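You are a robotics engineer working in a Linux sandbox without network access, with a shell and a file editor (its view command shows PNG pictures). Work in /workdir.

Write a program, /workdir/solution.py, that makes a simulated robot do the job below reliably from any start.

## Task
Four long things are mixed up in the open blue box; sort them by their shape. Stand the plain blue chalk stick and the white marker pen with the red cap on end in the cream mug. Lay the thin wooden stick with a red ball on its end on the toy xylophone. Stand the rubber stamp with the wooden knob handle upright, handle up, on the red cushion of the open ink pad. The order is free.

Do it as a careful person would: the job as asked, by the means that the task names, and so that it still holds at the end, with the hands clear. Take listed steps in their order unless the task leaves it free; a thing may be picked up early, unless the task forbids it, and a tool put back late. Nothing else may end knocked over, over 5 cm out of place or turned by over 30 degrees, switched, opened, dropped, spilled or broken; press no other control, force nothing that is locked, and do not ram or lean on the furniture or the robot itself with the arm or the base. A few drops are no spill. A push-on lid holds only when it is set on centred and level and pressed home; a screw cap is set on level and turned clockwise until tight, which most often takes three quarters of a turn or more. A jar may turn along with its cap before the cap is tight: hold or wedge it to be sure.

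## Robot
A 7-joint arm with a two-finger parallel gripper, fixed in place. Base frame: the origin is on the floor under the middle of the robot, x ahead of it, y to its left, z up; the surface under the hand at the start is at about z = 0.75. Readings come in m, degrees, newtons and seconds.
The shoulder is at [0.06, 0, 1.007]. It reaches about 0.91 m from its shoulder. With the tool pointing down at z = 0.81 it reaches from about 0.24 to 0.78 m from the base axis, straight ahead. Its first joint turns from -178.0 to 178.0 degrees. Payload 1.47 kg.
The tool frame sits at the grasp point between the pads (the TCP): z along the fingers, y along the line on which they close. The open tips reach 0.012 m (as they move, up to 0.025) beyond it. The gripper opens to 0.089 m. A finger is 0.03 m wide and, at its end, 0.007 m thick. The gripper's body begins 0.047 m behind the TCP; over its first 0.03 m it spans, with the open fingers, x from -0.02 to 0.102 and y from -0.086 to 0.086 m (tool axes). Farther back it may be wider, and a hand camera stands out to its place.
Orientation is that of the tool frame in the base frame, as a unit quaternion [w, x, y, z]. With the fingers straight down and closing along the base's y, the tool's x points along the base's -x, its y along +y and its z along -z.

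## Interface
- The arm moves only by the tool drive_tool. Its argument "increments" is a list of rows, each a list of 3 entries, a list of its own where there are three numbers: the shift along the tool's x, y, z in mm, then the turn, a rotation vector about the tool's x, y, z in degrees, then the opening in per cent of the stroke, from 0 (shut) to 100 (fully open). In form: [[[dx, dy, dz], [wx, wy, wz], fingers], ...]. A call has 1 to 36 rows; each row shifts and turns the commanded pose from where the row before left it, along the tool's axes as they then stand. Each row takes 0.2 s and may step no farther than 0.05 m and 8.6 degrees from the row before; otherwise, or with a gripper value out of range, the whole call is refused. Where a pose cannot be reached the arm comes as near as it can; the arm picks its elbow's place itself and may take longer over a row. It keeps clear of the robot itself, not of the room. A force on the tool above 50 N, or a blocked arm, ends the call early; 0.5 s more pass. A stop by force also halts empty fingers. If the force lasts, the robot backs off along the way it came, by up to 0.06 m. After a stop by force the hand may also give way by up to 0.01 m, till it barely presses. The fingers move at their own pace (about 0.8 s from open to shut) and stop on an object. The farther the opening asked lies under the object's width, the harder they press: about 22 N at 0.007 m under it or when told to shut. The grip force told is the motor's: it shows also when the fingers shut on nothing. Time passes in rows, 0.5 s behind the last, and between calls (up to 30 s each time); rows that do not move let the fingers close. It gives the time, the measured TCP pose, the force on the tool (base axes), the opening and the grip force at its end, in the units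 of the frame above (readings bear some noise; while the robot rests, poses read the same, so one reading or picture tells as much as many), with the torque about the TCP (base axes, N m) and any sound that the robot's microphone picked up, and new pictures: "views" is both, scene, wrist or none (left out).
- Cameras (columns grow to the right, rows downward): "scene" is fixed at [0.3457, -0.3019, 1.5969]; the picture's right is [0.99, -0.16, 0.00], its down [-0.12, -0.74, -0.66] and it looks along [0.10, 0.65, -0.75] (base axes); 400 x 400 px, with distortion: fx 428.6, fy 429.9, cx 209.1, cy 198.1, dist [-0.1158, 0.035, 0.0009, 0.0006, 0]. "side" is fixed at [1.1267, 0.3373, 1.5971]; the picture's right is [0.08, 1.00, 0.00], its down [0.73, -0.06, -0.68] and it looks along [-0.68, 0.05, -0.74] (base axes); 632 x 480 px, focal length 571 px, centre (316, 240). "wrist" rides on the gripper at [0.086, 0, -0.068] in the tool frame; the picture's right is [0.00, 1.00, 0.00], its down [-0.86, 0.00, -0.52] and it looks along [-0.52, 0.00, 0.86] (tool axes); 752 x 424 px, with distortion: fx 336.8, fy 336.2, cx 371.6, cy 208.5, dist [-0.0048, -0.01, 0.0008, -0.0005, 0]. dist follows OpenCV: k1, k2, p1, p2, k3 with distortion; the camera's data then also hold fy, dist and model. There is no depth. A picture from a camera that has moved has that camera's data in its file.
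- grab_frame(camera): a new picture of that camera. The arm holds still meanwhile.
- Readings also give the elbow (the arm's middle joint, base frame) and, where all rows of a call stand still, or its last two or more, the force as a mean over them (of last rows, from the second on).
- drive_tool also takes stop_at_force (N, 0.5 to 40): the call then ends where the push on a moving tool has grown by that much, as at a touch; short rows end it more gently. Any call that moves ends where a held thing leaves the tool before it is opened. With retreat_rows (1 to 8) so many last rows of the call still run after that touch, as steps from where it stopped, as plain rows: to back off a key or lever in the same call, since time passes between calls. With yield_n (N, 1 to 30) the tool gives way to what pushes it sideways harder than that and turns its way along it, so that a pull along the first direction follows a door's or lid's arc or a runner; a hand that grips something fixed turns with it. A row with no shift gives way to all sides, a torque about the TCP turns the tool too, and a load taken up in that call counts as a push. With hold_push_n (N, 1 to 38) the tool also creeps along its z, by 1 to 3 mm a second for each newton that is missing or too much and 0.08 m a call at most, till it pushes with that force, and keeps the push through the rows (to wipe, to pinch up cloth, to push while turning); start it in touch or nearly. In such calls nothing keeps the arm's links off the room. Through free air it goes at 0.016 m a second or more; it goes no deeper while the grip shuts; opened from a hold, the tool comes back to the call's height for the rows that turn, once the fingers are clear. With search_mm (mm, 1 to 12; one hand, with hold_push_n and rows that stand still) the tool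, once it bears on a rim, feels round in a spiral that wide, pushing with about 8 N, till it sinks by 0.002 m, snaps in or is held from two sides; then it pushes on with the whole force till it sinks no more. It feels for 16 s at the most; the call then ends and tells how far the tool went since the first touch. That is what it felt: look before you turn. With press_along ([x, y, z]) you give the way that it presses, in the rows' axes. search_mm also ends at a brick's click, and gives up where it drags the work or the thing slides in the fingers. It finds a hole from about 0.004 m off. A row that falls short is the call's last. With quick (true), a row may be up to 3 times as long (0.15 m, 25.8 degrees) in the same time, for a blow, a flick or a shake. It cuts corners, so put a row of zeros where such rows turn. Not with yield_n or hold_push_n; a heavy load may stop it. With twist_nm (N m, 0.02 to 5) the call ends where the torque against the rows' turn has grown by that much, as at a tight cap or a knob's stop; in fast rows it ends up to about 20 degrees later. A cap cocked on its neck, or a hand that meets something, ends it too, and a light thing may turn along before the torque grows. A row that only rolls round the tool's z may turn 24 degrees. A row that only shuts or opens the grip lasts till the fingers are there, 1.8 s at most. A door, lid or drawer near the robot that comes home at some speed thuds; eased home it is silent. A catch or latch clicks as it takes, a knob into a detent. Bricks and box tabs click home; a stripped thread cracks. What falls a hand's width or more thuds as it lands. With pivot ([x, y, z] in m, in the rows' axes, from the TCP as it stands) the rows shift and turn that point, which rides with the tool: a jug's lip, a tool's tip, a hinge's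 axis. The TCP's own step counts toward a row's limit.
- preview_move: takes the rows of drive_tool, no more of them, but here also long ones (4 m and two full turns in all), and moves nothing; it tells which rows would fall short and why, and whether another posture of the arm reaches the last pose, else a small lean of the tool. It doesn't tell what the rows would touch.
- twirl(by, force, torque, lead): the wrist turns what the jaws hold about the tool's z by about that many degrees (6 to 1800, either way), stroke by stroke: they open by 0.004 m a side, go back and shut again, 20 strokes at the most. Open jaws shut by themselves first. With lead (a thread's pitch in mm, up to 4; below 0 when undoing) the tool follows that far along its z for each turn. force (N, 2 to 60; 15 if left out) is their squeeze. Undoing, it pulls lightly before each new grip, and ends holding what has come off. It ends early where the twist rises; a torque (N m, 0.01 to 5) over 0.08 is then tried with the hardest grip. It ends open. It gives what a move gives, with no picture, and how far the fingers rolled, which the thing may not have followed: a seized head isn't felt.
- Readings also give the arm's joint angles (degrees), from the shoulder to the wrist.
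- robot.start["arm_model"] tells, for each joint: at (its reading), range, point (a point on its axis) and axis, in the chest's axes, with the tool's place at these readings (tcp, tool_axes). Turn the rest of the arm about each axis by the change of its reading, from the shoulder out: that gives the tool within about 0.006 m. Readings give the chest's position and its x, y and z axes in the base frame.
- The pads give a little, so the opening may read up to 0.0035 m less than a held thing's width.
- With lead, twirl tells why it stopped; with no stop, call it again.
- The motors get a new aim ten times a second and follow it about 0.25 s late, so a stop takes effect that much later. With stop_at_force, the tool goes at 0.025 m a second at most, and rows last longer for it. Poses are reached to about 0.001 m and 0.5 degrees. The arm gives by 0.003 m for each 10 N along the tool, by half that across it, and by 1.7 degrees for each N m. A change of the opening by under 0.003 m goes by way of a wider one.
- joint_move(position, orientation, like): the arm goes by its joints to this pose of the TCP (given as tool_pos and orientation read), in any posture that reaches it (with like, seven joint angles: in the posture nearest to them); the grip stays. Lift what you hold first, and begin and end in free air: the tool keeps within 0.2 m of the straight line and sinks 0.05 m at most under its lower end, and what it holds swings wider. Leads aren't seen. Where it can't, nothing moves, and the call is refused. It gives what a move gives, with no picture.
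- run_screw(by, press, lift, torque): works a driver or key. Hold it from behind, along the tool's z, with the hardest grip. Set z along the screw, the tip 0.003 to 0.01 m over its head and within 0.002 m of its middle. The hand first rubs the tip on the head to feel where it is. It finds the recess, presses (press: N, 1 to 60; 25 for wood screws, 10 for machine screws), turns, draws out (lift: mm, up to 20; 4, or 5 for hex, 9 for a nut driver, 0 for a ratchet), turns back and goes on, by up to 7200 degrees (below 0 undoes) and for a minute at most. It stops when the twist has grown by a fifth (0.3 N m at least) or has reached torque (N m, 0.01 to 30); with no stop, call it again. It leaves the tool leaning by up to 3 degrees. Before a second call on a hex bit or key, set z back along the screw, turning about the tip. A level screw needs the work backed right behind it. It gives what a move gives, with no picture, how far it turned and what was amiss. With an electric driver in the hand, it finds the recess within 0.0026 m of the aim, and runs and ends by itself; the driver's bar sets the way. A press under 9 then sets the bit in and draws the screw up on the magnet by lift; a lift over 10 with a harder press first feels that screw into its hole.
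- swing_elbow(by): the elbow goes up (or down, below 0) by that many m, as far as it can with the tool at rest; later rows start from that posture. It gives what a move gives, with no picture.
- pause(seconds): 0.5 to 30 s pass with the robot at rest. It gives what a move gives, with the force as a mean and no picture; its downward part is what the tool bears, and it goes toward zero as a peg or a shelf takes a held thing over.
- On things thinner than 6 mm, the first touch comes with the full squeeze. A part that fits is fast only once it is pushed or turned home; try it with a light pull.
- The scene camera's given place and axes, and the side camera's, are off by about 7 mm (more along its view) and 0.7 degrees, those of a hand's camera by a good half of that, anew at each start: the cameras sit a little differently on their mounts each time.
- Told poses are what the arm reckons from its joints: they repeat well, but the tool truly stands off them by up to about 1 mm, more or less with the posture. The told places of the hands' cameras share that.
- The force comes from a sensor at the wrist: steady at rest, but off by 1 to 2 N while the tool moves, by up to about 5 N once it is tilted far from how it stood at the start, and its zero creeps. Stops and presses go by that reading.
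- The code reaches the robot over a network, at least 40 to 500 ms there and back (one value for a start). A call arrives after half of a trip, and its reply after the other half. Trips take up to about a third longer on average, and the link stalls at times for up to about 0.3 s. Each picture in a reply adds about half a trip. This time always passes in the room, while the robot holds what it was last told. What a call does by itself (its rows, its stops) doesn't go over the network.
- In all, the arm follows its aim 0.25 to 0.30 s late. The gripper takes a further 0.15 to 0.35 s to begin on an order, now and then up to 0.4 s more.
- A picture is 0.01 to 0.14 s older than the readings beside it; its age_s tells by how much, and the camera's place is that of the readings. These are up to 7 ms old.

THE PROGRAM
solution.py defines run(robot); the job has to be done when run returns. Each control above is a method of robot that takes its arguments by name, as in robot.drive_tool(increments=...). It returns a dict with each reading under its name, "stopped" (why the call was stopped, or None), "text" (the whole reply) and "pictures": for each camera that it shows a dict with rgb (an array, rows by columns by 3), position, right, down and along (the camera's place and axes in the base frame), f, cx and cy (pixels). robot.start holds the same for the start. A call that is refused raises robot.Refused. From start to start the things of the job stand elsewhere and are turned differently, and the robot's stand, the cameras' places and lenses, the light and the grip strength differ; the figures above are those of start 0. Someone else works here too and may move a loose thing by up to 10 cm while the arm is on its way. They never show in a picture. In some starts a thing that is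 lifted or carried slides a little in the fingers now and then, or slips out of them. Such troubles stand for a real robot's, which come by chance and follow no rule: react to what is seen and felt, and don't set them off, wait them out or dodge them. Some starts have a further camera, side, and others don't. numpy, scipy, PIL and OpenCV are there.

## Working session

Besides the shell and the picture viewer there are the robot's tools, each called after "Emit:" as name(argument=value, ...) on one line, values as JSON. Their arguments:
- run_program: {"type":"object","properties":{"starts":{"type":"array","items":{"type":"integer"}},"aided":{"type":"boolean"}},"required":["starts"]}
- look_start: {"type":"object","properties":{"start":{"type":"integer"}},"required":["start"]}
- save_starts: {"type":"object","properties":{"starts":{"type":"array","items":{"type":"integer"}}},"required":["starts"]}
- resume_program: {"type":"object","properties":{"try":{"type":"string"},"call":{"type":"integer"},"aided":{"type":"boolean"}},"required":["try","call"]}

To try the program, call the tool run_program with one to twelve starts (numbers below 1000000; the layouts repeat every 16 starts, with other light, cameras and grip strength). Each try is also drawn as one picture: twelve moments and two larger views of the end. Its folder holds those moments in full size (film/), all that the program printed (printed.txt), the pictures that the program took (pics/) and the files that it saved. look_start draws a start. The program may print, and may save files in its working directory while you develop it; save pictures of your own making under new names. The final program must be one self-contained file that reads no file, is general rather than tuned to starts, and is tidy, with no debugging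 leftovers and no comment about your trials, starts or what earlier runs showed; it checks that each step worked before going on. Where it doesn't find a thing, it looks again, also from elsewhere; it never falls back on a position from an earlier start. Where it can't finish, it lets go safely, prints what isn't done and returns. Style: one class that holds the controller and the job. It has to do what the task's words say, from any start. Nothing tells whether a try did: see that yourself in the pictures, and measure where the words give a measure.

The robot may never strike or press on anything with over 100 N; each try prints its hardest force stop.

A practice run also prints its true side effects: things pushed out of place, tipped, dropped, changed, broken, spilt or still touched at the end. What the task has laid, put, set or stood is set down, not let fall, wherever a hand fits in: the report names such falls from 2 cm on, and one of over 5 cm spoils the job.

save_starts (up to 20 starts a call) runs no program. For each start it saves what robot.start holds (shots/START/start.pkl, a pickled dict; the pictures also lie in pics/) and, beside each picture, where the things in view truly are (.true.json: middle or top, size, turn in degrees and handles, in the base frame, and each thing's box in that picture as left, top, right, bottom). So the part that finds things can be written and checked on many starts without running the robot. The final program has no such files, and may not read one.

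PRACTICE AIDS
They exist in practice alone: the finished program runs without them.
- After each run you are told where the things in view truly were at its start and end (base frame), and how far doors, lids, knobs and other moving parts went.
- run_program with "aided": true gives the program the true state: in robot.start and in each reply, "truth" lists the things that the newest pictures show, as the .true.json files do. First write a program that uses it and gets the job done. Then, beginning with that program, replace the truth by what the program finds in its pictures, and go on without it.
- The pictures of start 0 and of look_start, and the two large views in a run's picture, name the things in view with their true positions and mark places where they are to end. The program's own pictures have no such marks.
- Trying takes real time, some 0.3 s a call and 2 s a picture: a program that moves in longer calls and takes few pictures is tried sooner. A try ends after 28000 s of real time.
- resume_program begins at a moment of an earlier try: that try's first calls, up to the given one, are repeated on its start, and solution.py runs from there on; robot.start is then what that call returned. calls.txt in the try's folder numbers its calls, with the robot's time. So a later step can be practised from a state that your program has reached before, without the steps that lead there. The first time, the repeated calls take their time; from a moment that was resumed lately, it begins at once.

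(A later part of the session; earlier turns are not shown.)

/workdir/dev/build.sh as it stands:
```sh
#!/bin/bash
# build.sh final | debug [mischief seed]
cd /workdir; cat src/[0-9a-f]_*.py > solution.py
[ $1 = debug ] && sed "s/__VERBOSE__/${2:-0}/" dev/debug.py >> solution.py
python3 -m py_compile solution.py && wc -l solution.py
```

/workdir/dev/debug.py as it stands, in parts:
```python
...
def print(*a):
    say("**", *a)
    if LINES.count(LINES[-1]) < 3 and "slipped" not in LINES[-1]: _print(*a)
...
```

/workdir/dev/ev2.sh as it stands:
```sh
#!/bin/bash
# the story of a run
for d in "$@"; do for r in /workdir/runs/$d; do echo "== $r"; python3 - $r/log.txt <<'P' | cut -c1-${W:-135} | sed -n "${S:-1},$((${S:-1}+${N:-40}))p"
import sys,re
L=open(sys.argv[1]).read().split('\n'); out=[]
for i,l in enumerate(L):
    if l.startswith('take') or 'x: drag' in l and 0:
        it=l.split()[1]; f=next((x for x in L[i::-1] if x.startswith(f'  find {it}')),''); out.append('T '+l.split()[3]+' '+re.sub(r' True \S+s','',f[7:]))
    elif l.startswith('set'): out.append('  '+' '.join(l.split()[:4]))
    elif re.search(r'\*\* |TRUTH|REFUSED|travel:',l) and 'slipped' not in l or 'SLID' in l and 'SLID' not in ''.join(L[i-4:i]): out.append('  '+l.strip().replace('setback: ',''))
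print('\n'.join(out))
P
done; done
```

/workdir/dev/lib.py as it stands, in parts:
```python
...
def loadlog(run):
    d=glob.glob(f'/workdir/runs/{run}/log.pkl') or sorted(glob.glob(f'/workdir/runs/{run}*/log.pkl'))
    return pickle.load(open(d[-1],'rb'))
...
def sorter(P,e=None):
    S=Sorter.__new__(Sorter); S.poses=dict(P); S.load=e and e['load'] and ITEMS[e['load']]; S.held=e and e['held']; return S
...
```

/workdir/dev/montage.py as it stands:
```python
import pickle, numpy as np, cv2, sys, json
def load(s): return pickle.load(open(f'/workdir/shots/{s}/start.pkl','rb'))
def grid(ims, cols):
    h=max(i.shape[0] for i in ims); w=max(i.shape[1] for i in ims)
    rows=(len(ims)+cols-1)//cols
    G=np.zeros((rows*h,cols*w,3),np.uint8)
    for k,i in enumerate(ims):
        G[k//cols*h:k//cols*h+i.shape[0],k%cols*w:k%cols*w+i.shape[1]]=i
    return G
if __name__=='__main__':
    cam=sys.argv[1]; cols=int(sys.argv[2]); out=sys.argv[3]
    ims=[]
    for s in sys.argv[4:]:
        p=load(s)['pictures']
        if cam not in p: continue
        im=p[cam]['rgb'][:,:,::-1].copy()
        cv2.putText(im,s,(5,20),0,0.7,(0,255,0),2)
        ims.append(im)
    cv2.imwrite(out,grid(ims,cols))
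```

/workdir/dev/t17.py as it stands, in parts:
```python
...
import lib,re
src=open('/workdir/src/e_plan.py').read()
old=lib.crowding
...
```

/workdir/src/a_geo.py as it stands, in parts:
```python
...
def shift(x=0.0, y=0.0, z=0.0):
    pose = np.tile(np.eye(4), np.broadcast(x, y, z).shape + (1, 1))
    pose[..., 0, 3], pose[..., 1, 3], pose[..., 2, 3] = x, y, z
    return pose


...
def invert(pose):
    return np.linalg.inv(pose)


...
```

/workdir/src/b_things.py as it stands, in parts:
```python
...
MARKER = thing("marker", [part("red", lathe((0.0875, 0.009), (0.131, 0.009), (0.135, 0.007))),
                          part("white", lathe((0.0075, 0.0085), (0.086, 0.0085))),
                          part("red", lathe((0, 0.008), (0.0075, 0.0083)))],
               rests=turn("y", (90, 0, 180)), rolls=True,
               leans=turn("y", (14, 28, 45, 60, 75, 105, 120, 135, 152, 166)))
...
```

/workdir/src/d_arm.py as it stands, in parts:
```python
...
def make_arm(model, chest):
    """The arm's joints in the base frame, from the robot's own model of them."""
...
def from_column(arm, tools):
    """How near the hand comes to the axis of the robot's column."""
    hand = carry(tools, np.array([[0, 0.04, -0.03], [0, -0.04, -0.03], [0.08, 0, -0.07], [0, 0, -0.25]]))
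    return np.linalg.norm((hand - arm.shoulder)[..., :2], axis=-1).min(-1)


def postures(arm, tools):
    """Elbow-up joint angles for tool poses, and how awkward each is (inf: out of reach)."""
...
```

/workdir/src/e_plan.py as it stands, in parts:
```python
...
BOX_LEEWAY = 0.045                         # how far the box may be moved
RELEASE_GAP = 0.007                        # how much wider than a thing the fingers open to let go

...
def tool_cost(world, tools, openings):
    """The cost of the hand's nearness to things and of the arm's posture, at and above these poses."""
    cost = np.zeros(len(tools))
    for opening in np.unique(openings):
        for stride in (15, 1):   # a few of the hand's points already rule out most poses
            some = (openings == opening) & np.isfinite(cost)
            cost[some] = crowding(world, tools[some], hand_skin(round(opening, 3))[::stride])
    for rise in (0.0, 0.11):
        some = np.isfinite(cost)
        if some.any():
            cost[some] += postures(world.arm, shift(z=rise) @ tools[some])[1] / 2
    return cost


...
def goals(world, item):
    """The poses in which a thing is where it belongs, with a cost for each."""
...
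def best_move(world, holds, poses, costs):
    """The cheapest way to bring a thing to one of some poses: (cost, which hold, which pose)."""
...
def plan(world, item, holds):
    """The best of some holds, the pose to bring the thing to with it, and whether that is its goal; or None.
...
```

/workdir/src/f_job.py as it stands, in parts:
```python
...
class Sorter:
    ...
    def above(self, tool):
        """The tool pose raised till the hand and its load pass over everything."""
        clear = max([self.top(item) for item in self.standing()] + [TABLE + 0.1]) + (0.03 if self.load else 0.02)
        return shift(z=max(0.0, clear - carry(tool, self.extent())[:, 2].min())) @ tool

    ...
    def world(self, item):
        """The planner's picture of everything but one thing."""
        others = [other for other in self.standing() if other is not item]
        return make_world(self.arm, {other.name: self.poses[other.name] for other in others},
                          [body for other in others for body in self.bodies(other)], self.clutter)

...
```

Emit:
run_program(starts=[43,45,46,50], aided=true)

```text
start 43: the program ran to its end; ended at 1164 s after 564 calls; force stops 0; side effects: stamp tipped; stamp on the floor; stamp was dropped, not set down; picture: runs/031_start43/film.png
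truly, at the start (base frame, m): chalk stick middle [0.535, 0.225, 0.802], turned -90.0 degrees; mug top [0.317, -0.084, 0.757], turned -28.0 degrees; rubber stamp middle [0.47, 0.215, 0.793], turned -90.0 degrees; ink pad top [0.278, 0.734, 0.764], turned -91.0 degrees; marker pen middle [0.5, 0.3, 0.763], turned 0.0 degrees; xylophone mallet middle [0.5, 0.372, 0.765], turned -32.0 degrees; toy xylophone middle [0.735, 0.276, 0.771], turned -161.0 degrees
truly, at the end (base frame, m): chalk stick middle [0.319, -0.074, 0.805], turned -115.0 degrees; mug top [0.317, -0.081, 0.757], turned -29.0 degrees; rubber stamp middle [0.119, 0.91, 0.016], turned -56.0 degrees; ink pad top [0.278, 0.734, 0.764], turned -91.0 degrees; marker pen middle [0.311, -0.101, 0.824], turned 101.0 degrees; xylophone mallet middle [0.737, 0.281, 0.802], turned -71.0 degrees; toy xylophone middle [0.735, 0.276, 0.771], turned -161.0 degrees; mug middle [0.333, -0.09, 0.797], turned -29.0 degrees; rice cake bag middle [0.436, -0.289, 0.764], turned -167.0 degrees; rice cake bag middle [0.38, -0.439, 0.783], turned -134.0 degrees; rice cake bag middle [0.502, -0.34, 0.791], turned 179.0 degrees; bath crayon pack middle [0.332, -0.453, 0.759], turned -155.0 degrees; nail polish bottle cap middle [0.577, -0.289, 0.795], turned -90.0 degrees; nail polish bottle cap middle [0.601, -0.268, 0.795], turned -90.0 degrees; bath duck middle [0.271, -0.526, 0.771], turned -167.0 degrees; nail polish bottle middle [0.577, -0.289, 0.786], turned -90.0 degrees
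truly, parts that move: rear wheels turns from 0 (shut) to 360 (open) degrees: -0 at the start, -0 to -0 on the way, -0 at the end; front wheels turns from 0 (shut) to 360 (open) degrees: -0 at the start, -0 to -0 on the way, -0 at the end; kitchen scale tare button slides from 0 (shut) to 2 (open) mm: -0 at the start, -0 to -0 on the way, -0 at the end
the stamp is not to be seen
setback: a place is out of reach
setback: a place is out of reach
the stamp is not to be seen
not done: stamp
end t 1163.9 calls 564 pics 235 cpu 120

start 45: the program ran to its end; ended at 590 s after 262 calls; force stops 0; side effects: none; picture: runs/031_start45/film.png
truly, at the start (base frame, m): chalk stick middle [0.485, 0.175, 0.802], turned -90.0 degrees; mug top [0.333, -0.018, 0.757], turned -16.0 degrees; rubber stamp middle [0.42, 0.165, 0.793], turned -90.0 degrees; ink pad top [0.291, 0.584, 0.764], turned -45.0 degrees; marker pen middle [0.45, 0.25, 0.763], turned 0.0 degrees; xylophone mallet middle [0.45, 0.322, 0.765], turned -32.0 degrees; toy xylophone middle [0.702, 0.295, 0.771], turned 146.0 degrees; ink pad middle [0.316, 0.61, 0.758], turned -45.0 degrees; gift box middle [0.45, 0.25, 0.798], turned -90.0 degrees; gift box lid middle [0.599, 0.57, 0.839], turned -88.0 degrees
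truly, at the end (base frame, m): chalk stick middle [0.333, -0.023, 0.805], turned -79.0 degrees; mug top [0.333, -0.018, 0.757], turned -16.0 degrees; rubber stamp middle [0.292, 0.584, 0.803], turned -44.0 degrees; ink pad top [0.291, 0.584, 0.764], turned -44.0 degrees; marker pen middle [0.33, 0.002, 0.824], turned 121.0 degrees; xylophone mallet middle [0.706, 0.299, 0.802], turned -124.0 degrees; toy xylophone middle [0.702, 0.295, 0.771], turned 146.0 degrees; mug middle [0.35, -0.023, 0.797], turned -16.0 degrees; rice cake bag middle [0.386, -0.339, 0.764], turned -167.0 degrees; nail polish bottle cap middle [0.581, -0.267, 0.795], turned -90.0 degrees; nail polish bottle cap middle [0.527, -0.339, 0.795], turned -90.0 degrees; nail polish bottle cap middle [0.551, -0.318, 0.795], turned -90.0 degrees; rice cake bag middle [0.452, -0.39, 0.791], turned 179.0 degrees; nail polish bottle middle [0.581, -0.267, 0.786], turned -90.0 degrees; nail polish bottle middle [0.527, -0.339, 0.786], turned -90.0 degrees; nail polish bottle middle [0.551, -0.318, 0.786], turned -90.0 degrees
truly, parts that move: rear wheels turns from 0 (shut) to 360 (open) degrees: -0 at the start, -0 to -0 on the way, -0 at the end; front wheels turns from 0 (shut) to 360 (open) degrees: -0 at the start, -0 to -0 on the way, -0 at the end
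setback: the marker has moved
all four things are in their places
end t 589.9 calls 262 pics 102 cpu 38

start 46: the program ran to its end; ended at 785 s after 317 calls; force stops 0; side effects: none; picture: runs/031_start46/film.png
truly, at the start (base frame, m): chalk stick middle [0.485, 0.275, 0.802], turned -90.0 degrees; mug top [0.387, 0.102, 0.757], turned -78.0 degrees; rubber stamp middle [0.42, 0.265, 0.793], turned -90.0 degrees; ink pad top [0.326, 0.802, 0.764], turned 70.0 degrees; marker pen middle [0.45, 0.35, 0.763], turned 0.0 degrees; xylophone mallet middle [0.45, 0.422, 0.765], turned -32.0 degrees; toy xylophone middle [0.7, 0.31, 0.771], turned 152.0 degrees; mug middle [0.391, 0.084, 0.797], turned -78.0 degrees; nail polish bottle cap middle [0.581, -0.167, 0.795], turned -90.0 degrees; song book middle [0.611, 0.07, 0.756], turned -102.0 degrees; nail polish bottle cap middle [0.623, -0.155, 0.795], turned -90.0 degrees; nail polish bottle cap middle [0.575, -0.197, 0.795], turned -90.0 degrees; nail polish bottle cap middle [0.551, -0.218, 0.795], turned -90.0 degrees; nail polish bottle cap middle [0.608, -0.182, 0.795], turned -90.0 degrees; nail polish bottle cap middle [0.527, -0.239, 0.795], turned -90.0 degrees; nail polish bottle middle [0.581, -0.167, 0.786], turned -90.0 degrees
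truly, at the end (base frame, m): chalk stick middle [0.394, 0.098, 0.805], turned -44.0 degrees; mug top [0.387, 0.102, 0.757], turned -78.0 degrees; rubber stamp middle [0.326, 0.802, 0.803], turned 85.0 degrees; ink pad top [0.326, 0.803, 0.764], turned 70.0 degrees; marker pen middle [0.374, 0.116, 0.824], turned -60.0 degrees; xylophone mallet middle [0.704, 0.315, 0.802], turned 62.0 degrees; toy xylophone middle [0.7, 0.31, 0.771], turned 152.0 degrees; mug middle [0.391, 0.084, 0.797], turned -78.0 degrees; song book middle [0.611, 0.07, 0.756], turned -102.0 degrees; nail polish bottle cap middle [0.581, -0.167, 0.795], turned -90.0 degrees; nail polish bottle cap middle [0.575, -0.197, 0.795], turned -90.0 degrees; nail polish bottle cap middle [0.551, -0.218, 0.795], turned -90.0 degrees; nail polish bottle cap middle [0.623, -0.155, 0.795], turned -90.0 degrees; nail polish bottle middle [0.581, -0.167, 0.786], turned -90.0 degrees; nail polish bottle cap middle [0.527, -0.239, 0.795], turned -90.0 degrees; rice cake bag middle [0.386, -0.239, 0.764], turned -167.0 degrees
truly, parts that move: rear wheels turns from 0 (shut) to 360 (open) degrees: -0 at the start, -0 to -0 on the way, -0 at the end; front wheels turns from 0 (shut) to 360 (open) degrees: -0 at the start, -0 to -0 on the way, -0 at the end; kitchen scale tare button slides from 0 (shut) to 2 (open) mm: -0 at the start, -0 to -0 on the way, -0 at the end
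not done: chalk
end t 784.5 calls 317 pics 127 cpu 41

start 50: the program ran to its end; ended at 722 s after 330 calls; force stops 0; side effects: rubber stamp was let fall 5 cm into its place; picture: runs/031_start50/film.png
truly, at the start (base frame, m): chalk stick middle [0.485, 0.175, 0.802], turned -90.0 degrees; mug top [0.446, -0.09, 0.757], turned -78.0 degrees; rubber stamp middle [0.42, 0.165, 0.793], turned -90.0 degrees; ink pad top [0.347, 0.535, 0.764], turned -148.0 degrees; marker pen middle [0.45, 0.25, 0.763], turned 0.0 degrees; xylophone mallet middle [0.45, 0.322, 0.765], turned -32.0 degrees; toy xylophone middle [0.681, 0.202, 0.771], turned 94.0 degrees; gift box middle [0.45, 0.25, 0.798], turned -90.0 degrees; ink pad middle [0.366, 0.504, 0.758], turned -148.0 degrees; gift box lid middle [0.599, 0.57, 0.839], turned -88.0 degrees
truly, at the end (base frame, m): chalk stick middle [0.448, -0.095, 0.805], turned -80.0 degrees; rubber stamp middle [0.348, 0.533, 0.803], turned 42.0 degrees; ink pad top [0.347, 0.534, 0.764], turned -148.0 degrees; marker pen middle [0.447, -0.069, 0.824], turned 165.0 degrees; xylophone mallet middle [0.687, 0.204, 0.801], turned 2.0 degrees; toy xylophone middle [0.681, 0.202, 0.771], turned 94.0 degrees; mug middle [0.45, -0.108, 0.797], turned -78.0 degrees; nail polish bottle cap middle [0.581, -0.267, 0.795], turned -90.0 degrees; nail polish bottle cap middle [0.551, -0.318, 0.795], turned -90.0 degrees; nail polish bottle cap middle [0.527, -0.339, 0.795], turned -90.0 degrees; nail polish bottle cap middle [0.575, -0.297, 0.795], turned -90.0 degrees; rice cake bag middle [0.386, -0.339, 0.764], turned -167.0 degrees; nail polish bottle cap middle [0.608, -0.282, 0.795], turned -90.0 degrees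; nail polish bottle middle [0.581, -0.267, 0.786], turned -90.0 degrees; nail polish bottle cap middle [0.623, -0.255, 0.795], turned -90.0 degrees; nail polish bottle middle [0.551, -0.318, 0.786], turned -90.0 degrees
truly, parts that move: rear wheels turns from 0 (shut) to 360 (open) degrees: -0 at the start, -0 to -0 on the way, -0 at the end; front wheels turns from 0 (shut) to 360 (open) degrees: -0 at the start, -0 to -0 on the way, -0 at the end
all four things are in their places
end t 721.7 calls 330 pics 126 cpu 70
```

```bash
cd /workdir && dev/build.sh final >/dev/null; N=42 W=150 dev/ev2.sh '031_start43' '031_start50' '031_start45'
```

```text
== /workdir/runs/031_start43
T 34 chalk v[13, 14] 0.69/1.00 [0.536 0.225 0.802] up 1.00 err [ 0.6  0.  -0. ] tilt 0
  set chalk call 43
T 65 stamp v[25, 26] 0.94/1.00 [0.471 0.215 0.793] up 1.00 err [ 0.6  0.2 -0. ] tilt 0
  set stamp call 74
  ** x: DROP stamp call 78
  [call 122] REFUSED it found no way there; nothing moved {'position': [-0.21869881662083074, 0.5083800085255301, 1.0875659280939163], 'orientation': 
  [call 123] REFUSED it found no way there; nothing moved {'position': [-0.189683158542186, 0.4409311730479712, 1.05], 'orientation': [3.3672964669060
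  ** the stamp is not to be seen
T 147 mallet v[61, 62] 0.96/1.00 [0.501 0.372 0.761] up 0.04 err [ 0.6  0.1 -0. ] tilt 0
  set mallet call 156
T 178 marker v[73, 74] 0.88/1.00 [0.5   0.301 0.763] up 0.00 err [0.4 1.  0. ] tilt 0
  set marker call 188
T 206 marker v[83, 84] 0.87/1.00 [0.501 0.25  0.763] up -0.00 err [-1.2  0.7 -0. ] tilt 0
  set marker call 216
  [call 226] REFUSED it found no way there; nothing moved {'position': [0.28956421403037774, -0.2056808545141943, 0.9660377569182673], 'orientation': 
  [call 230] REFUSED it found no way there; nothing moved {'position': [0.3152377460560247, -0.12211833653019936, 1.007880483797115], 'orientation': [
  travel: off 0.6mm 0.2deg joints [-37.7, -0.9, -13.8, 121.1, 28.5, 110.7, 29.9] planned [-51.  -1.  -0. 121.  29. 111.  30.]
  ** x: DROP marker call 235
T 251 marker v[96, 97] 0.88/1.00 [ 0.311 -0.101  0.824] up 1.00 err [-1.   0.5  0.5] tilt 90
  set marker call 261
  ** a place is out of reach
  [call 266] REFUSED it found no way there; nothing moved {'position': [0.28904311403218474, -0.2056828468946462, 0.9660377569109565], 'orientation': 
  set marker call 269
  ** a place is out of reach
  [call 274] REFUSED it found no way there; nothing moved {'position': [0.28957234272397075, -0.20583541947984546, 0.9660377569062236], 'orientation':
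  set marker call 277
  ** a place is out of reach
  [call 336] REFUSED it found no way there; nothing moved {'position': [-0.21869881662083074, 0.5083800085255301, 1.0875659280939163], 'orientation': 
  [call 337] REFUSED it found no way there; nothing moved {'position': [-0.189683158542186, 0.4409311730479712, 1.05], 'orientation': [3.3672964669060
  ** the stamp is not to be seen
  [call 405] REFUSED it found no way there; nothing moved {'position': [-0.21869881662083074, 0.5083800085255301, 1.0875659280939163], 'orientation': 
  [call 406] REFUSED it found no way there; nothing moved {'position': [-0.189683158542186, 0.4409311730479712, 1.05], 'orientation': [3.3672964669060
  ** the stamp is not to be seen
  [call 474] REFUSED it found no way there; nothing moved {'position': [-0.21869881662083074, 0.5083800085255301, 1.0875659280939163], 'orientation': 
  [call 475] REFUSED it found no way there; nothing moved {'position': [-0.189683158542186, 0.4409311730479712, 1.05], 'orientation': [3.3672964669060
  ** the stamp is not to be seen
  [call 543] REFUSED it found no way there; nothing moved {'position': [-0.21869881662083074, 0.5083800085255301, 1.0875659280939163], 'orientation': 
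  [call 544] REFUSED it found no way there; nothing moved {'position': [-0.189683158542186, 0.4409311730479712, 1.05], 'orientation': [3.3672964669060
  ** the stamp is not to be seen
  ** not done: stamp
  ** end t 1163.9 calls 564 pics 235 cpu 120
== /workdir/runs/031_start50
T 26 chalk v[9, 10] 0.68/1.00 [0.485 0.175 0.802] up 1.00 err [ 0.3  0.  -0. ] tilt 0
  set chalk call 35
T 57 stamp v[21, 22] 0.94/1.00 [0.42  0.165 0.793] up 1.00 err [ 0.   0.4 -0. ] tilt 0
  set stamp call 66
  ** x: DROP stamp call 69
T 93 stamp v[37, 38] 0.60/0.99 [0.384 0.474 0.777] up -0.15 err [-0.8  1.9  2.8] tilt 101
  SLID stamp v41 base [-1.8  2.4 -3.6] tool [-3.9  0.4  2.6] tilt 102 up -0.15
  set stamp call 102
T 120 stamp v[47, 48] 0.64/1.00 [0.285 0.39  0.766] up 0.00 err [ 1.7  0.3 -0. ] tilt 89
  set stamp call 129
T 147 stamp v[55, 56] 0.73/1.00 [0.451 0.198 0.77 ] up -0.00 err [ 0.6 -2.7 -0. ] tilt 89
  set stamp call 158
T 189 mallet v[70, 71] 0.97/1.00 [0.45  0.322 0.761] up 0.04 err [ 0.3 -0.2 -0. ] tilt 0
  set mallet call 198
  SLID mallet v82 base [ 0.6  4.2 -1.1] tool [ 0.6 -4.1  1.3] tilt 13 up 0.03
T 226 marker v[85, 86] 0.89/1.00 [0.45  0.251 0.763] up 0.00 err [ 0.2  1.  -0. ] tilt 0
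  set marker call 235
T 253 marker v[95, 96] 0.87/1.00 [0.45  0.197 0.763] up 0.00 err [-1.3  0.1 -0. ] tilt 0
  set marker call 262
  ** x: DROP marker call 277
T 290 marker v[108, 109] 0.91/1.00 [ 0.447 -0.07   0.824] up 1.00 err [ 1.3 -2.1  0.5] tilt 90
  set marker call 299
  ** all four things are in their places
  ** end t 721.7 calls 330 pics 126 cpu 70
== /workdir/runs/031_start45
T 26 chalk v[9, 10] 0.69/1.00 [0.485 0.175 0.802] up 1.00 err [ 0.3  0.1 -0. ] tilt 0
  set chalk call 35
T 57 stamp v[21, 22] 0.94/1.00 [0.421 0.165 0.793] up 1.00 err [0.5 0.3 0. ] tilt 0
  set stamp call 66
  ** x: DROP stamp call 69
T 81 stamp v[31, 32] 0.93/1.00 [0.305 0.572 0.803] up 1.00 err [-0.9  0.2 -0. ] tilt 0
  set stamp call 90
T 112 mallet v[41, 42] 0.96/1.00 [0.45  0.323 0.761] up 0.04 err [-0.2  0.9 -0. ] tilt 0
  set mallet call 121
T 143 marker v[53, 54] 0.89/1.00 [0.45  0.252 0.763] up 0.00 err [0.3 1.6 0. ] tilt 0
  TRUTH marker pen moved [ 2. 71.  1.] between v57 and v58
  ** the marker has moved
T 162 marker v[61, 62] 0.87/1.00 [0.453 0.321 0.763] up 0.00 err [ 0.9 -0.2 -1. ] tilt 126
  set marker call 171
T 189 marker v[71, 72] 0.86/1.00 [0.449 0.201 0.763] up -0.00 err [1.6 0.7 0. ] tilt 144
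  set marker call 198
  ** x: DROP marker call 207
T 221 marker v[84, 85] 0.87/1.00 [0.326 0.005 0.824] up 1.00 err [-0.9 -0.5  0.5] tilt 90
  set marker call 231
  ** all four things are in their places
  ** end t 589.9 calls 262 pics 102 cpu 38
```

```bash
cd /workdir && awk '/DROP stamp/,/take mallet/' runs/031_start50/log.txt | grep -v "find \(blue\|ink\|mug\|chalk\|marker\|mallet\|xyl\)" | cut -c1-170 | head -50; echo ------; awk '/set marker call 216/,/call 336/' runs/031_start43/log.txt | grep -v "find " | cut -c1-330 | head -32
```

```text
** x: DROP stamp call 69
** setback: the stamp has slipped out
  find stamp v[29, 30] False 1.4s 
  find stamp v[31, 32] False 1.6s 
  find stamp v[33, 34] True 1.9s 0.68/0.99 [0.385 0.475 0.777] up -0.15 err [-0.2  3.   2.8] tilt 101
  find stamp v[35, 36] True 1.3s 0.70/0.99 [0.384 0.475 0.777] up -0.15 err [-0.8  2.5  2.8] tilt 101
  find stamp v[37, 38] True 1.3s 0.60/0.99 [0.384 0.474 0.777] up -0.15 err [-0.8  1.9  2.8] tilt 101
take stamp call 93 t=192
  confirm stamp v39 True 0.73/1.00 moved 0.0mm 0.0deg err [-0.8  1.9  2.8] tilt 101
  confirm stamp v40 True 0.58/1.00 moved 4.4mm 0.0deg err [ 1.3 -1.9  2.8] tilt 101
  hold stamp v41 moved 0.0mm 0.0deg w=0.0312 err [ 1.8 -2.4  3.6] tilt 102
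  SLID stamp v41 base [-1.8  2.4 -3.6] tool [-3.9  0.4  2.6] tilt 102 up -0.15
set stamp call 102 t=225 lean 16 w=0.0312 grip=28.1
  hold stamp v42 moved 0.0mm 0.0deg w=0.0312 err [-2.3  0.5  3.5] tilt 92
  SLID stamp v42 base [ 2.3 -0.5 -3.5] tool [-3.6 -0.5  2.2] tilt 92 up 0.00
  hold stamp v43 moved 0.0mm 0.0deg w=0.0312 err [-2.1 -0.1  4. ] tilt 93
  SLID stamp v43 base [ 2.1  0.1 -4. ] tool [-3.6  0.1  2.8] tilt 93 up -0.01
   [call 108 t=252.6] stopped: stopped in row 23: the force on the tool changed b F=[-0.6, 0.5, 1.0] w=0.0312 z=0.7845
  hold stamp v44 moved 0.0mm 0.0deg w=0.0312 err [-2.4  0.4  4.2] tilt 92
  SLID stamp v44 base [ 2.4 -0.4 -4.2] tool [-4.  -0.3  2.8] tilt 92 up 0.01
  find stamp v[45, 46] True 0.4s 0.82/1.00 [0.286 0.39  0.766] up 0.00 err [ 3.4 -0.3  0. ] tilt 89
  find stamp v[47, 48] True 1.1s 0.64/1.00 [0.285 0.39  0.766] up 0.00 err [ 1.7  0.3 -0. ] tilt 89
take stamp call 120 t=275
  confirm stamp v49 True 0.70/1.00 moved 0.7mm 0.0deg err [ 2.2 -0.1 -0. ] tilt 89
  confirm stamp v50 True 0.60/1.00 moved 0.3mm 0.0deg err [ 2.2 -0.4 -0. ] tilt 89
  hold stamp v51 moved 0.0mm 0.0deg w=0.0312 err [2.5 0.7 0.4] tilt 89
set stamp call 129 t=299 lean 16 w=0.0312 grip=28.3
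  hold stamp v52 moved 0.0mm 0.0deg w=0.0312 err [ 0.6 -2.7  0.8] tilt 89
  hold stamp v53 moved 0.0mm 0.0deg w=0.0312 err [ 0.1 -2.   0.8] tilt 88
   [call 135 t=316.6] stopped: stopped in row 26: the force on the tool changed b F=[-0.6, -0.3, 1.1] w=0.0312 z=0.7835
  hold stamp v54 moved 0.0mm 0.0deg w=0.0312 err [ 0.5 -2.5 -0.1] tilt 89
  find stamp v[55, 56] True 0.6s 0.73/1.00 [0.451 0.198 0.77 ] up -0.00 err [ 0.6 -2.7 -0. ] tilt 89
take stamp call 147 t=338
  confirm stamp v59 True 0.60/1.00 moved 0.0mm 0.0deg err [ 0.6 -2.7 -0. ] tilt 89
  confirm stamp v60 True 0.62/1.00 moved 0.0mm 0.0deg err [ 0.6 -2.7 -0. ] tilt 89
  hold stamp v61 moved 0.0mm 0.0deg w=0.0304 err [ 0.2 -3.   0.6] tilt 89
set stamp call 158 t=362 lean 48 w=0.0304 grip=28.4
  hold stamp v65 moved 0.0mm 0.0deg w=0.0304 err [ 0.1  0.1 -2.9] tilt 1
  confirm ink pad v65 True 0.86/0.14 moved 0.0mm 0.0deg err [0.1 1.1]
  hold stamp v66 moved 0.0mm 0.0deg w=0.0304 err [ 0.4 -0.8 -2.2] tilt 1
  confirm ink pad v66 True 0.95/0.56 moved 1.4mm 0.0deg err [1.1 0.2]
   [call 173 t=392.4] stopped: stopped in row 31: the force on the tool changed b F=[-1.1, 0.2, 0.4] w=0.0304 z=0.8281
  hold stamp v67 moved 0.0mm 0.0deg w=0.0304 err [-0.1 -0.8 -2.1] tilt 1
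  find stamp v[68, 69] True 0.4s 0.90/1.00 [0.348 0.534 0.803] up 1.00 err [ 0.2  0.8 -0. ] tilt 0
take mallet call 189 t=419
------
set marker call 216 t=456 lean 32 w=0.0199 grip=25.7
   [call 226] REFUSED it found no way there; nothing moved {'position': [0.28956421403037774, -0.2056808545141943, 0.9660377569182673], 'orientation': [-0.06137112652292077, 0.8422909992942078, 0.3186732515768953, 0.4303798509069415], 'like': [-70.55382578600542, -26.88370572713302, -5.30752953587276, 152.67791220056984, 48.8078
   [call 230] REFUSED it found no way there; nothing moved {'position': [0.3152377460560247, -0.12211833653019936, 1.007880483797115], 'orientation': [-0.31986513839331193, 0.6500968757880703, -0.5857261820143179, -0.36329765349386434], 'like': [-51.34392817145789, -0.982257142082716, -0.10438294710240825, 121.2480031942219, 28.
  travel: off 0.6mm 0.2deg joints [-37.7, -0.9, -13.8, 121.1, 28.5, 110.7, 29.9] planned [-51.  -1.  -0. 121.  29. 111.  30.]
  hold marker v93 moved 0.0mm 0.0deg w=0.0199 err [-0.3 -0.2 -0.4] tilt 90
  confirm mug v93 True 0.00/0.00 moved 0.0mm 0.0deg err [ 0.5 -0.1]
** x: DROP marker call 235
** setback: the marker has slipped out
take marker call 251 t=525
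  confirm marker v98 True 0.93/1.00 moved 0.0mm 0.0deg err [-1.   0.5  0.5] tilt 90
  confirm marker v99 True 0.93/1.00 moved 1.4mm 0.0deg err [0.1 1.2 0.5] tilt 90
  hold marker v100 moved 0.0mm 0.0deg w=0.018 err [-1.1  0.5  0.2] tilt 90
set marker call 261 t=544 lean 24 w=0.018 grip=26.0
** setback: a place is out of reach
   [call 266] REFUSED it found no way there; nothing moved {'position': [0.28904311403218474, -0.2056828468946462, 0.9660377569109565], 'orientation': [-0.0612491242148512, 0.8423812998084048, 0.3184344744146411, 0.4303972304979288], 'like': [-70.66187146928537, -26.93293501667395, -5.312088559688874, 152.71010544548562, 48.7631
set marker call 269 t=561 lean 52 w=0.018 grip=25.8
** setback: a place is out of reach
   [call 274] REFUSED it found no way there; nothing moved {'position': [0.28957234272397075, -0.20583541947984546, 0.9660377569062236], 'orientation': [-0.06126003262307527, 0.8423732288086256, 0.31845582448615545, 0.4303956779992026], 'like': [-70.56207232961847, -26.86977103249086, -5.306234130198561, 152.66878963868385, 48.8
set marker call 277 t=579 lean 52 w=0.018 grip=25.8
** setback: a place is out of reach
   [call 336] REFUSED it found no way there; nothing moved {'position': [-0.21869881662083074, 0.5083800085255301, 1.0875659280939163], 'orientation': [-0.09105830960071848, 0.5388767172250154, 0.8070506415845942, 0.22358338445274892], 'like': [126.94022310781475, 4.311359594270414, -1.4551251419048583, 99.97524227894428, -23.68
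```

```bash
cd /workdir/dev && cat fake.py | head -60; cat > t14.py <<'P'
from lib import *
L=loadlog('031_start43'); e=L['log'][100]
S=sorter(e['poses'],e); S.arm=make_arm(L['start']['arm_model'],np.array(L['start']['chest position'])); S.clutter=L['clutter']
it=MARKER; hold=SimpleNamespace(held=S.held[None],widths=np.array([.018]),costs=np.zeros(1)); w=S.world(it)
print(best_move(w,hold,*goals(w,it)))
mv=plan(w,it,hold); T=mv[1]@invert(S.held); A=S.above(T); print(mv[2],T.round(3),A[2,3]-T[2,3])
for r in (0,.04,.08,.11,.12,.13,.14,.15,A[2,3]-T[2,3]):
    q,c=postures(S.arm,(shift(z=r)@T)[None]); print(round(r,3),q[0].round(),c,from_column(S.arm,(shift(z=r)@T)[None]))
P
OMP_NUM_THREADS=1 python3 t14.py
```

```text
from lib import *
class Refused(Exception): pass
class Fake:
    Refused=Refused
    def __init__(s,S): s.S=S; s.n=0
    def at(s,T,q): 
        s.n+=1; return dict(tool_pos=T[:3,3],orientation=np.roll(Rotation.from_matrix(T[:3,:3]).as_quat(),1),stopped=None,gripper_width=s.S.opening,**{'joint angles':np.array(q)})
    def joint_move(s,position,orientation,like): return s.at(tool_of(dict(tool_pos=position,orientation=orientation)),like)
    def drive_tool(s,increments,**k):
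        T=s.S.tool
        for r in increments: T=T@twist(np.r_[np.array(r[0])/1e3,np.radians(r[1])])
        return s.at(T,postures(s.S.arm,T[None])[0][0])
def faked(L,n):
    e=L['log'][n]; S=sorter(e.get('after',e['poses']),e); S.arm=make_arm(L['start']['arm_model'],np.array(L['start']['chest position'])); S.mount=L['log'][-1]['mount']; S.clutter=L['clutter']
    S.opening=max(e['width'],.02); S.width=.01; S.robot=Fake(S); S.reading=S.robot.at(e['tool'],postures(S.arm,e['tool'][None])[0][0]); S.look=lambda: 1; return S
(np.float64(1.036401174674461), np.int64(0), np.int64(12))
True [[ 0.109 -0.993 -0.049  0.312]
 [-0.907 -0.12   0.404 -0.105]
 [-0.407  0.    -0.914  0.886]
 [ 0.     0.     0.     1.   ]] 0.12599999999978018
0 [-35. -19.  -1. 150.  18.  67.  37.] [0.2835] [0.2458]
0.04 [-35. -23.  -1. 146.  17.  75.  39.] [0.384] [0.2458]
0.08 [-36. -26.  -1. 142.  17.  82.  41.] [0.4854] [0.2458]
0.11 [-36. -27.  -1. 138.  17.  87.  42.] [0.5442] [0.2458]
0.12 [-36. -27.  -1. 136.  17.  88.  43.] [inf] [0.2458]
0.13 [-37. -28.  -1. 135.  16.  90.  43.] [inf] [0.2458]
0.14 [-37. -28.  -1. 133.  16.  92.  44.] [inf] [0.2458]
0.15 [-37. -28.  -1. 132.  16.  93.  44.] [inf] [0.2458]
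0.126 [-37. -27.  -1. 135.  16.  89.  43.] [inf] [0.2458]
```

```bash
cd /workdir && cat dev/t18.py | head -40; cd dev; OMP_NUM_THREADS=1 python3 t5.py $(seq 0 15) | sed 's/ [0-9.]*+[0-9.]*s$//' > /tmp/before.txt; cd .. && python3 - <<'P'
f='/workdir/src/e_plan.py'; s=open(f).read()
def rep(a,b):
    global s
    assert s.count(a)==1,a; s=s.replace(a,b)
rep("for rise in (0.0, 0.11):","for rise in (0.0, LIFT):")
rep("""RELEASE_GAP = 0.007 ""","""LIFT = 0.135                               # how far the hand rises to carry a thing over the others
RELEASE_GAP = 0.007 """)
open(f,'w').write(s)
P
cd dev; OMP_NUM_THREADS=1 python3 t5.py $(seq 0 15) | sed 's/ [0-9.]*+[0-9.]*s$//' > /tmp/after.txt; wc -l /tmp/before.txt /tmp/after.txt; grep -c "NO PLAN" /tmp/after.txt; diff <(sed -E 's/^([0-9]+ [a-z]+) [0-9.]+ /\1 /' /tmp/before.txt) <(sed -E 's/^([0-9]+ [a-z]+) [0-9.]+ /\1 /' /tmp/after.txt) | grep '^[<>]' | cut -c1-170 | head -40; OMP_NUM_THREADS=1 python3 t14.py | tail -3
```

```text
from t5 import *
arm,P0=poses_of(0); rng=np.random.default_rng(int(sys.argv[1]))
def at(r,b,y): return turn('z',b)@shift(r,0,.75)@turn('z',y-b)
for n in range(40):
    while True:
        box=at(rng.uniform(.5,.62),rng.uniform(-45,42),-90+rng.choice([0,0,0,-45,45,90,180,-20,20]))
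        P={k:box@invert(P0[BOX.name])@v for k,v in P0.items()}; ok=True
        for it,lo,hi in((MUG,.24,.75),(PAD,.33,.9),(XYLOPHONE,.45,.84)):
            for _ in range(300):
                T=at(rng.uniform(lo,hi),rng.uniform(-70,72),rng.uniform(0,360)); pts=carry(T,skin(it.bodies[:1],.01))
                if np.linalg.norm(T[:2,3]-box[:2,3])<.55 and T[0,3]>.22 and not any(over(carry(P[o.name],o.bodies[0]),pts,.035).any() for o in HOLDERS[:HOLDERS.index(it) if 0 else [h.name for h in HOLDERS].index(it.name)]): break
            P[it.name]=T
        break
    out=[]; t0=time.time()
    for it in LONG_THINGS:
      for k in range(4):
        w=world_for(arm,P,it); H=grasps(w,it,P[it.name]); r=plan(w,it,H)
        if not r: out.append(it.name+':NOPLAN'); break
        P[it.name]=r[1]
        if r[2]: out.append(f'{it.name[:3]}{k}'); break
      else: out.append(it.name+':LOOP')
    f=lambda k: f'{P[k][0,3]:.2f},{P[k][1,3]:.2f},y{heading(P[k][:3,0]):.0f}'
    print(' '.join(out),f'{time.time()-t0:.0f}s','box',f(BOX.name),'mug',f('mug'),'pad',f('ink pad'),'xyl',f('xylophone'),flush=True)
   80 /tmp/before.txt
   80 /tmp/after.txt
  160 total
0
< 6 chalk op 0.044 at 0.081 lean 0 up +0.0 q [-48  40   0  82   0  58 -48] 0.0 -> lean 0 up +0.0 q [-64  47   0  70   0  63 -34] 0.0
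> 6 chalk op 0.044 at 0.081 lean 0 up +0.0 q [-48  40   0  82   0  58 -48] 0.0 -> lean 0 up +0.0 q [-65  47   0  70   0  63  45] 0.1
< 6 marker op 0.042 at 0.124 lean 32 up +0.5 q [ -56   53    3   69   16   85 -149] 0.6 -> lean 58 up -0.8 q [-89  57   8  59  51  81  65] 0.5
< 7 chalk op 0.044 at 0.088 lean 8 up -0.1 q [ 24  24   0 105   4  58  22] 0.0 -> lean 8 up -0.1 q [-10 -29   0 164   0  53   0] 0.6
> 6 marker op 0.042 at 0.124 lean 32 up +0.5 q [ -56   53    3   69   16   85 -149] 0.6 -> lean 58 up -0.8 q [-87  42   9  86  63  60  62] 0.4
> 7 chalk op 0.044 at 0.097 lean 16 up -0.3 q [22 30  1 94  6 71 20] 0.0 -> lean 16 up -0.3 q [-10 -22   0 157   0  61   0] 0.3
0.14 [-30. -21.  -0. 127.   9.  96.  22.] [0.2444] [0.2676]
0.15 [-30. -21.  -0. 125.   9.  98.  22.] [0.2466] [0.2676]
0.126 [-30. -21.  -0. 129.   9.  94.  22.] [0.2389] [0.2676]
```

```bash
cd /workdir; cat dev/build.sh; dev/build.sh final; wc -l solution.py; awk 'length>120' solution.py | head; python3 -c "import ast;ast.parse(open('solution.py').read())"; ls runs | tail -5; grep -n "LIFT" solution.py
```

```text
#!/bin/bash
# build.sh final | debug [mischief seed]
cd /workdir; cat src/[0-9a-f]_*.py > solution.py
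[ $1 = debug ] && sed "s/__VERBOSE__/${2:-0}/" dev/debug.py >> solution.py
python3 -m py_compile solution.py && wc -l solution.py
1530 solution.py
1530 solution.py
030_start211
031_start43
031_start45
031_start46
031_start50
741:LIFT = 0.135                               # how far the hand rises to carry a thing over the others
802:    for rise in (0.0, LIFT):
```

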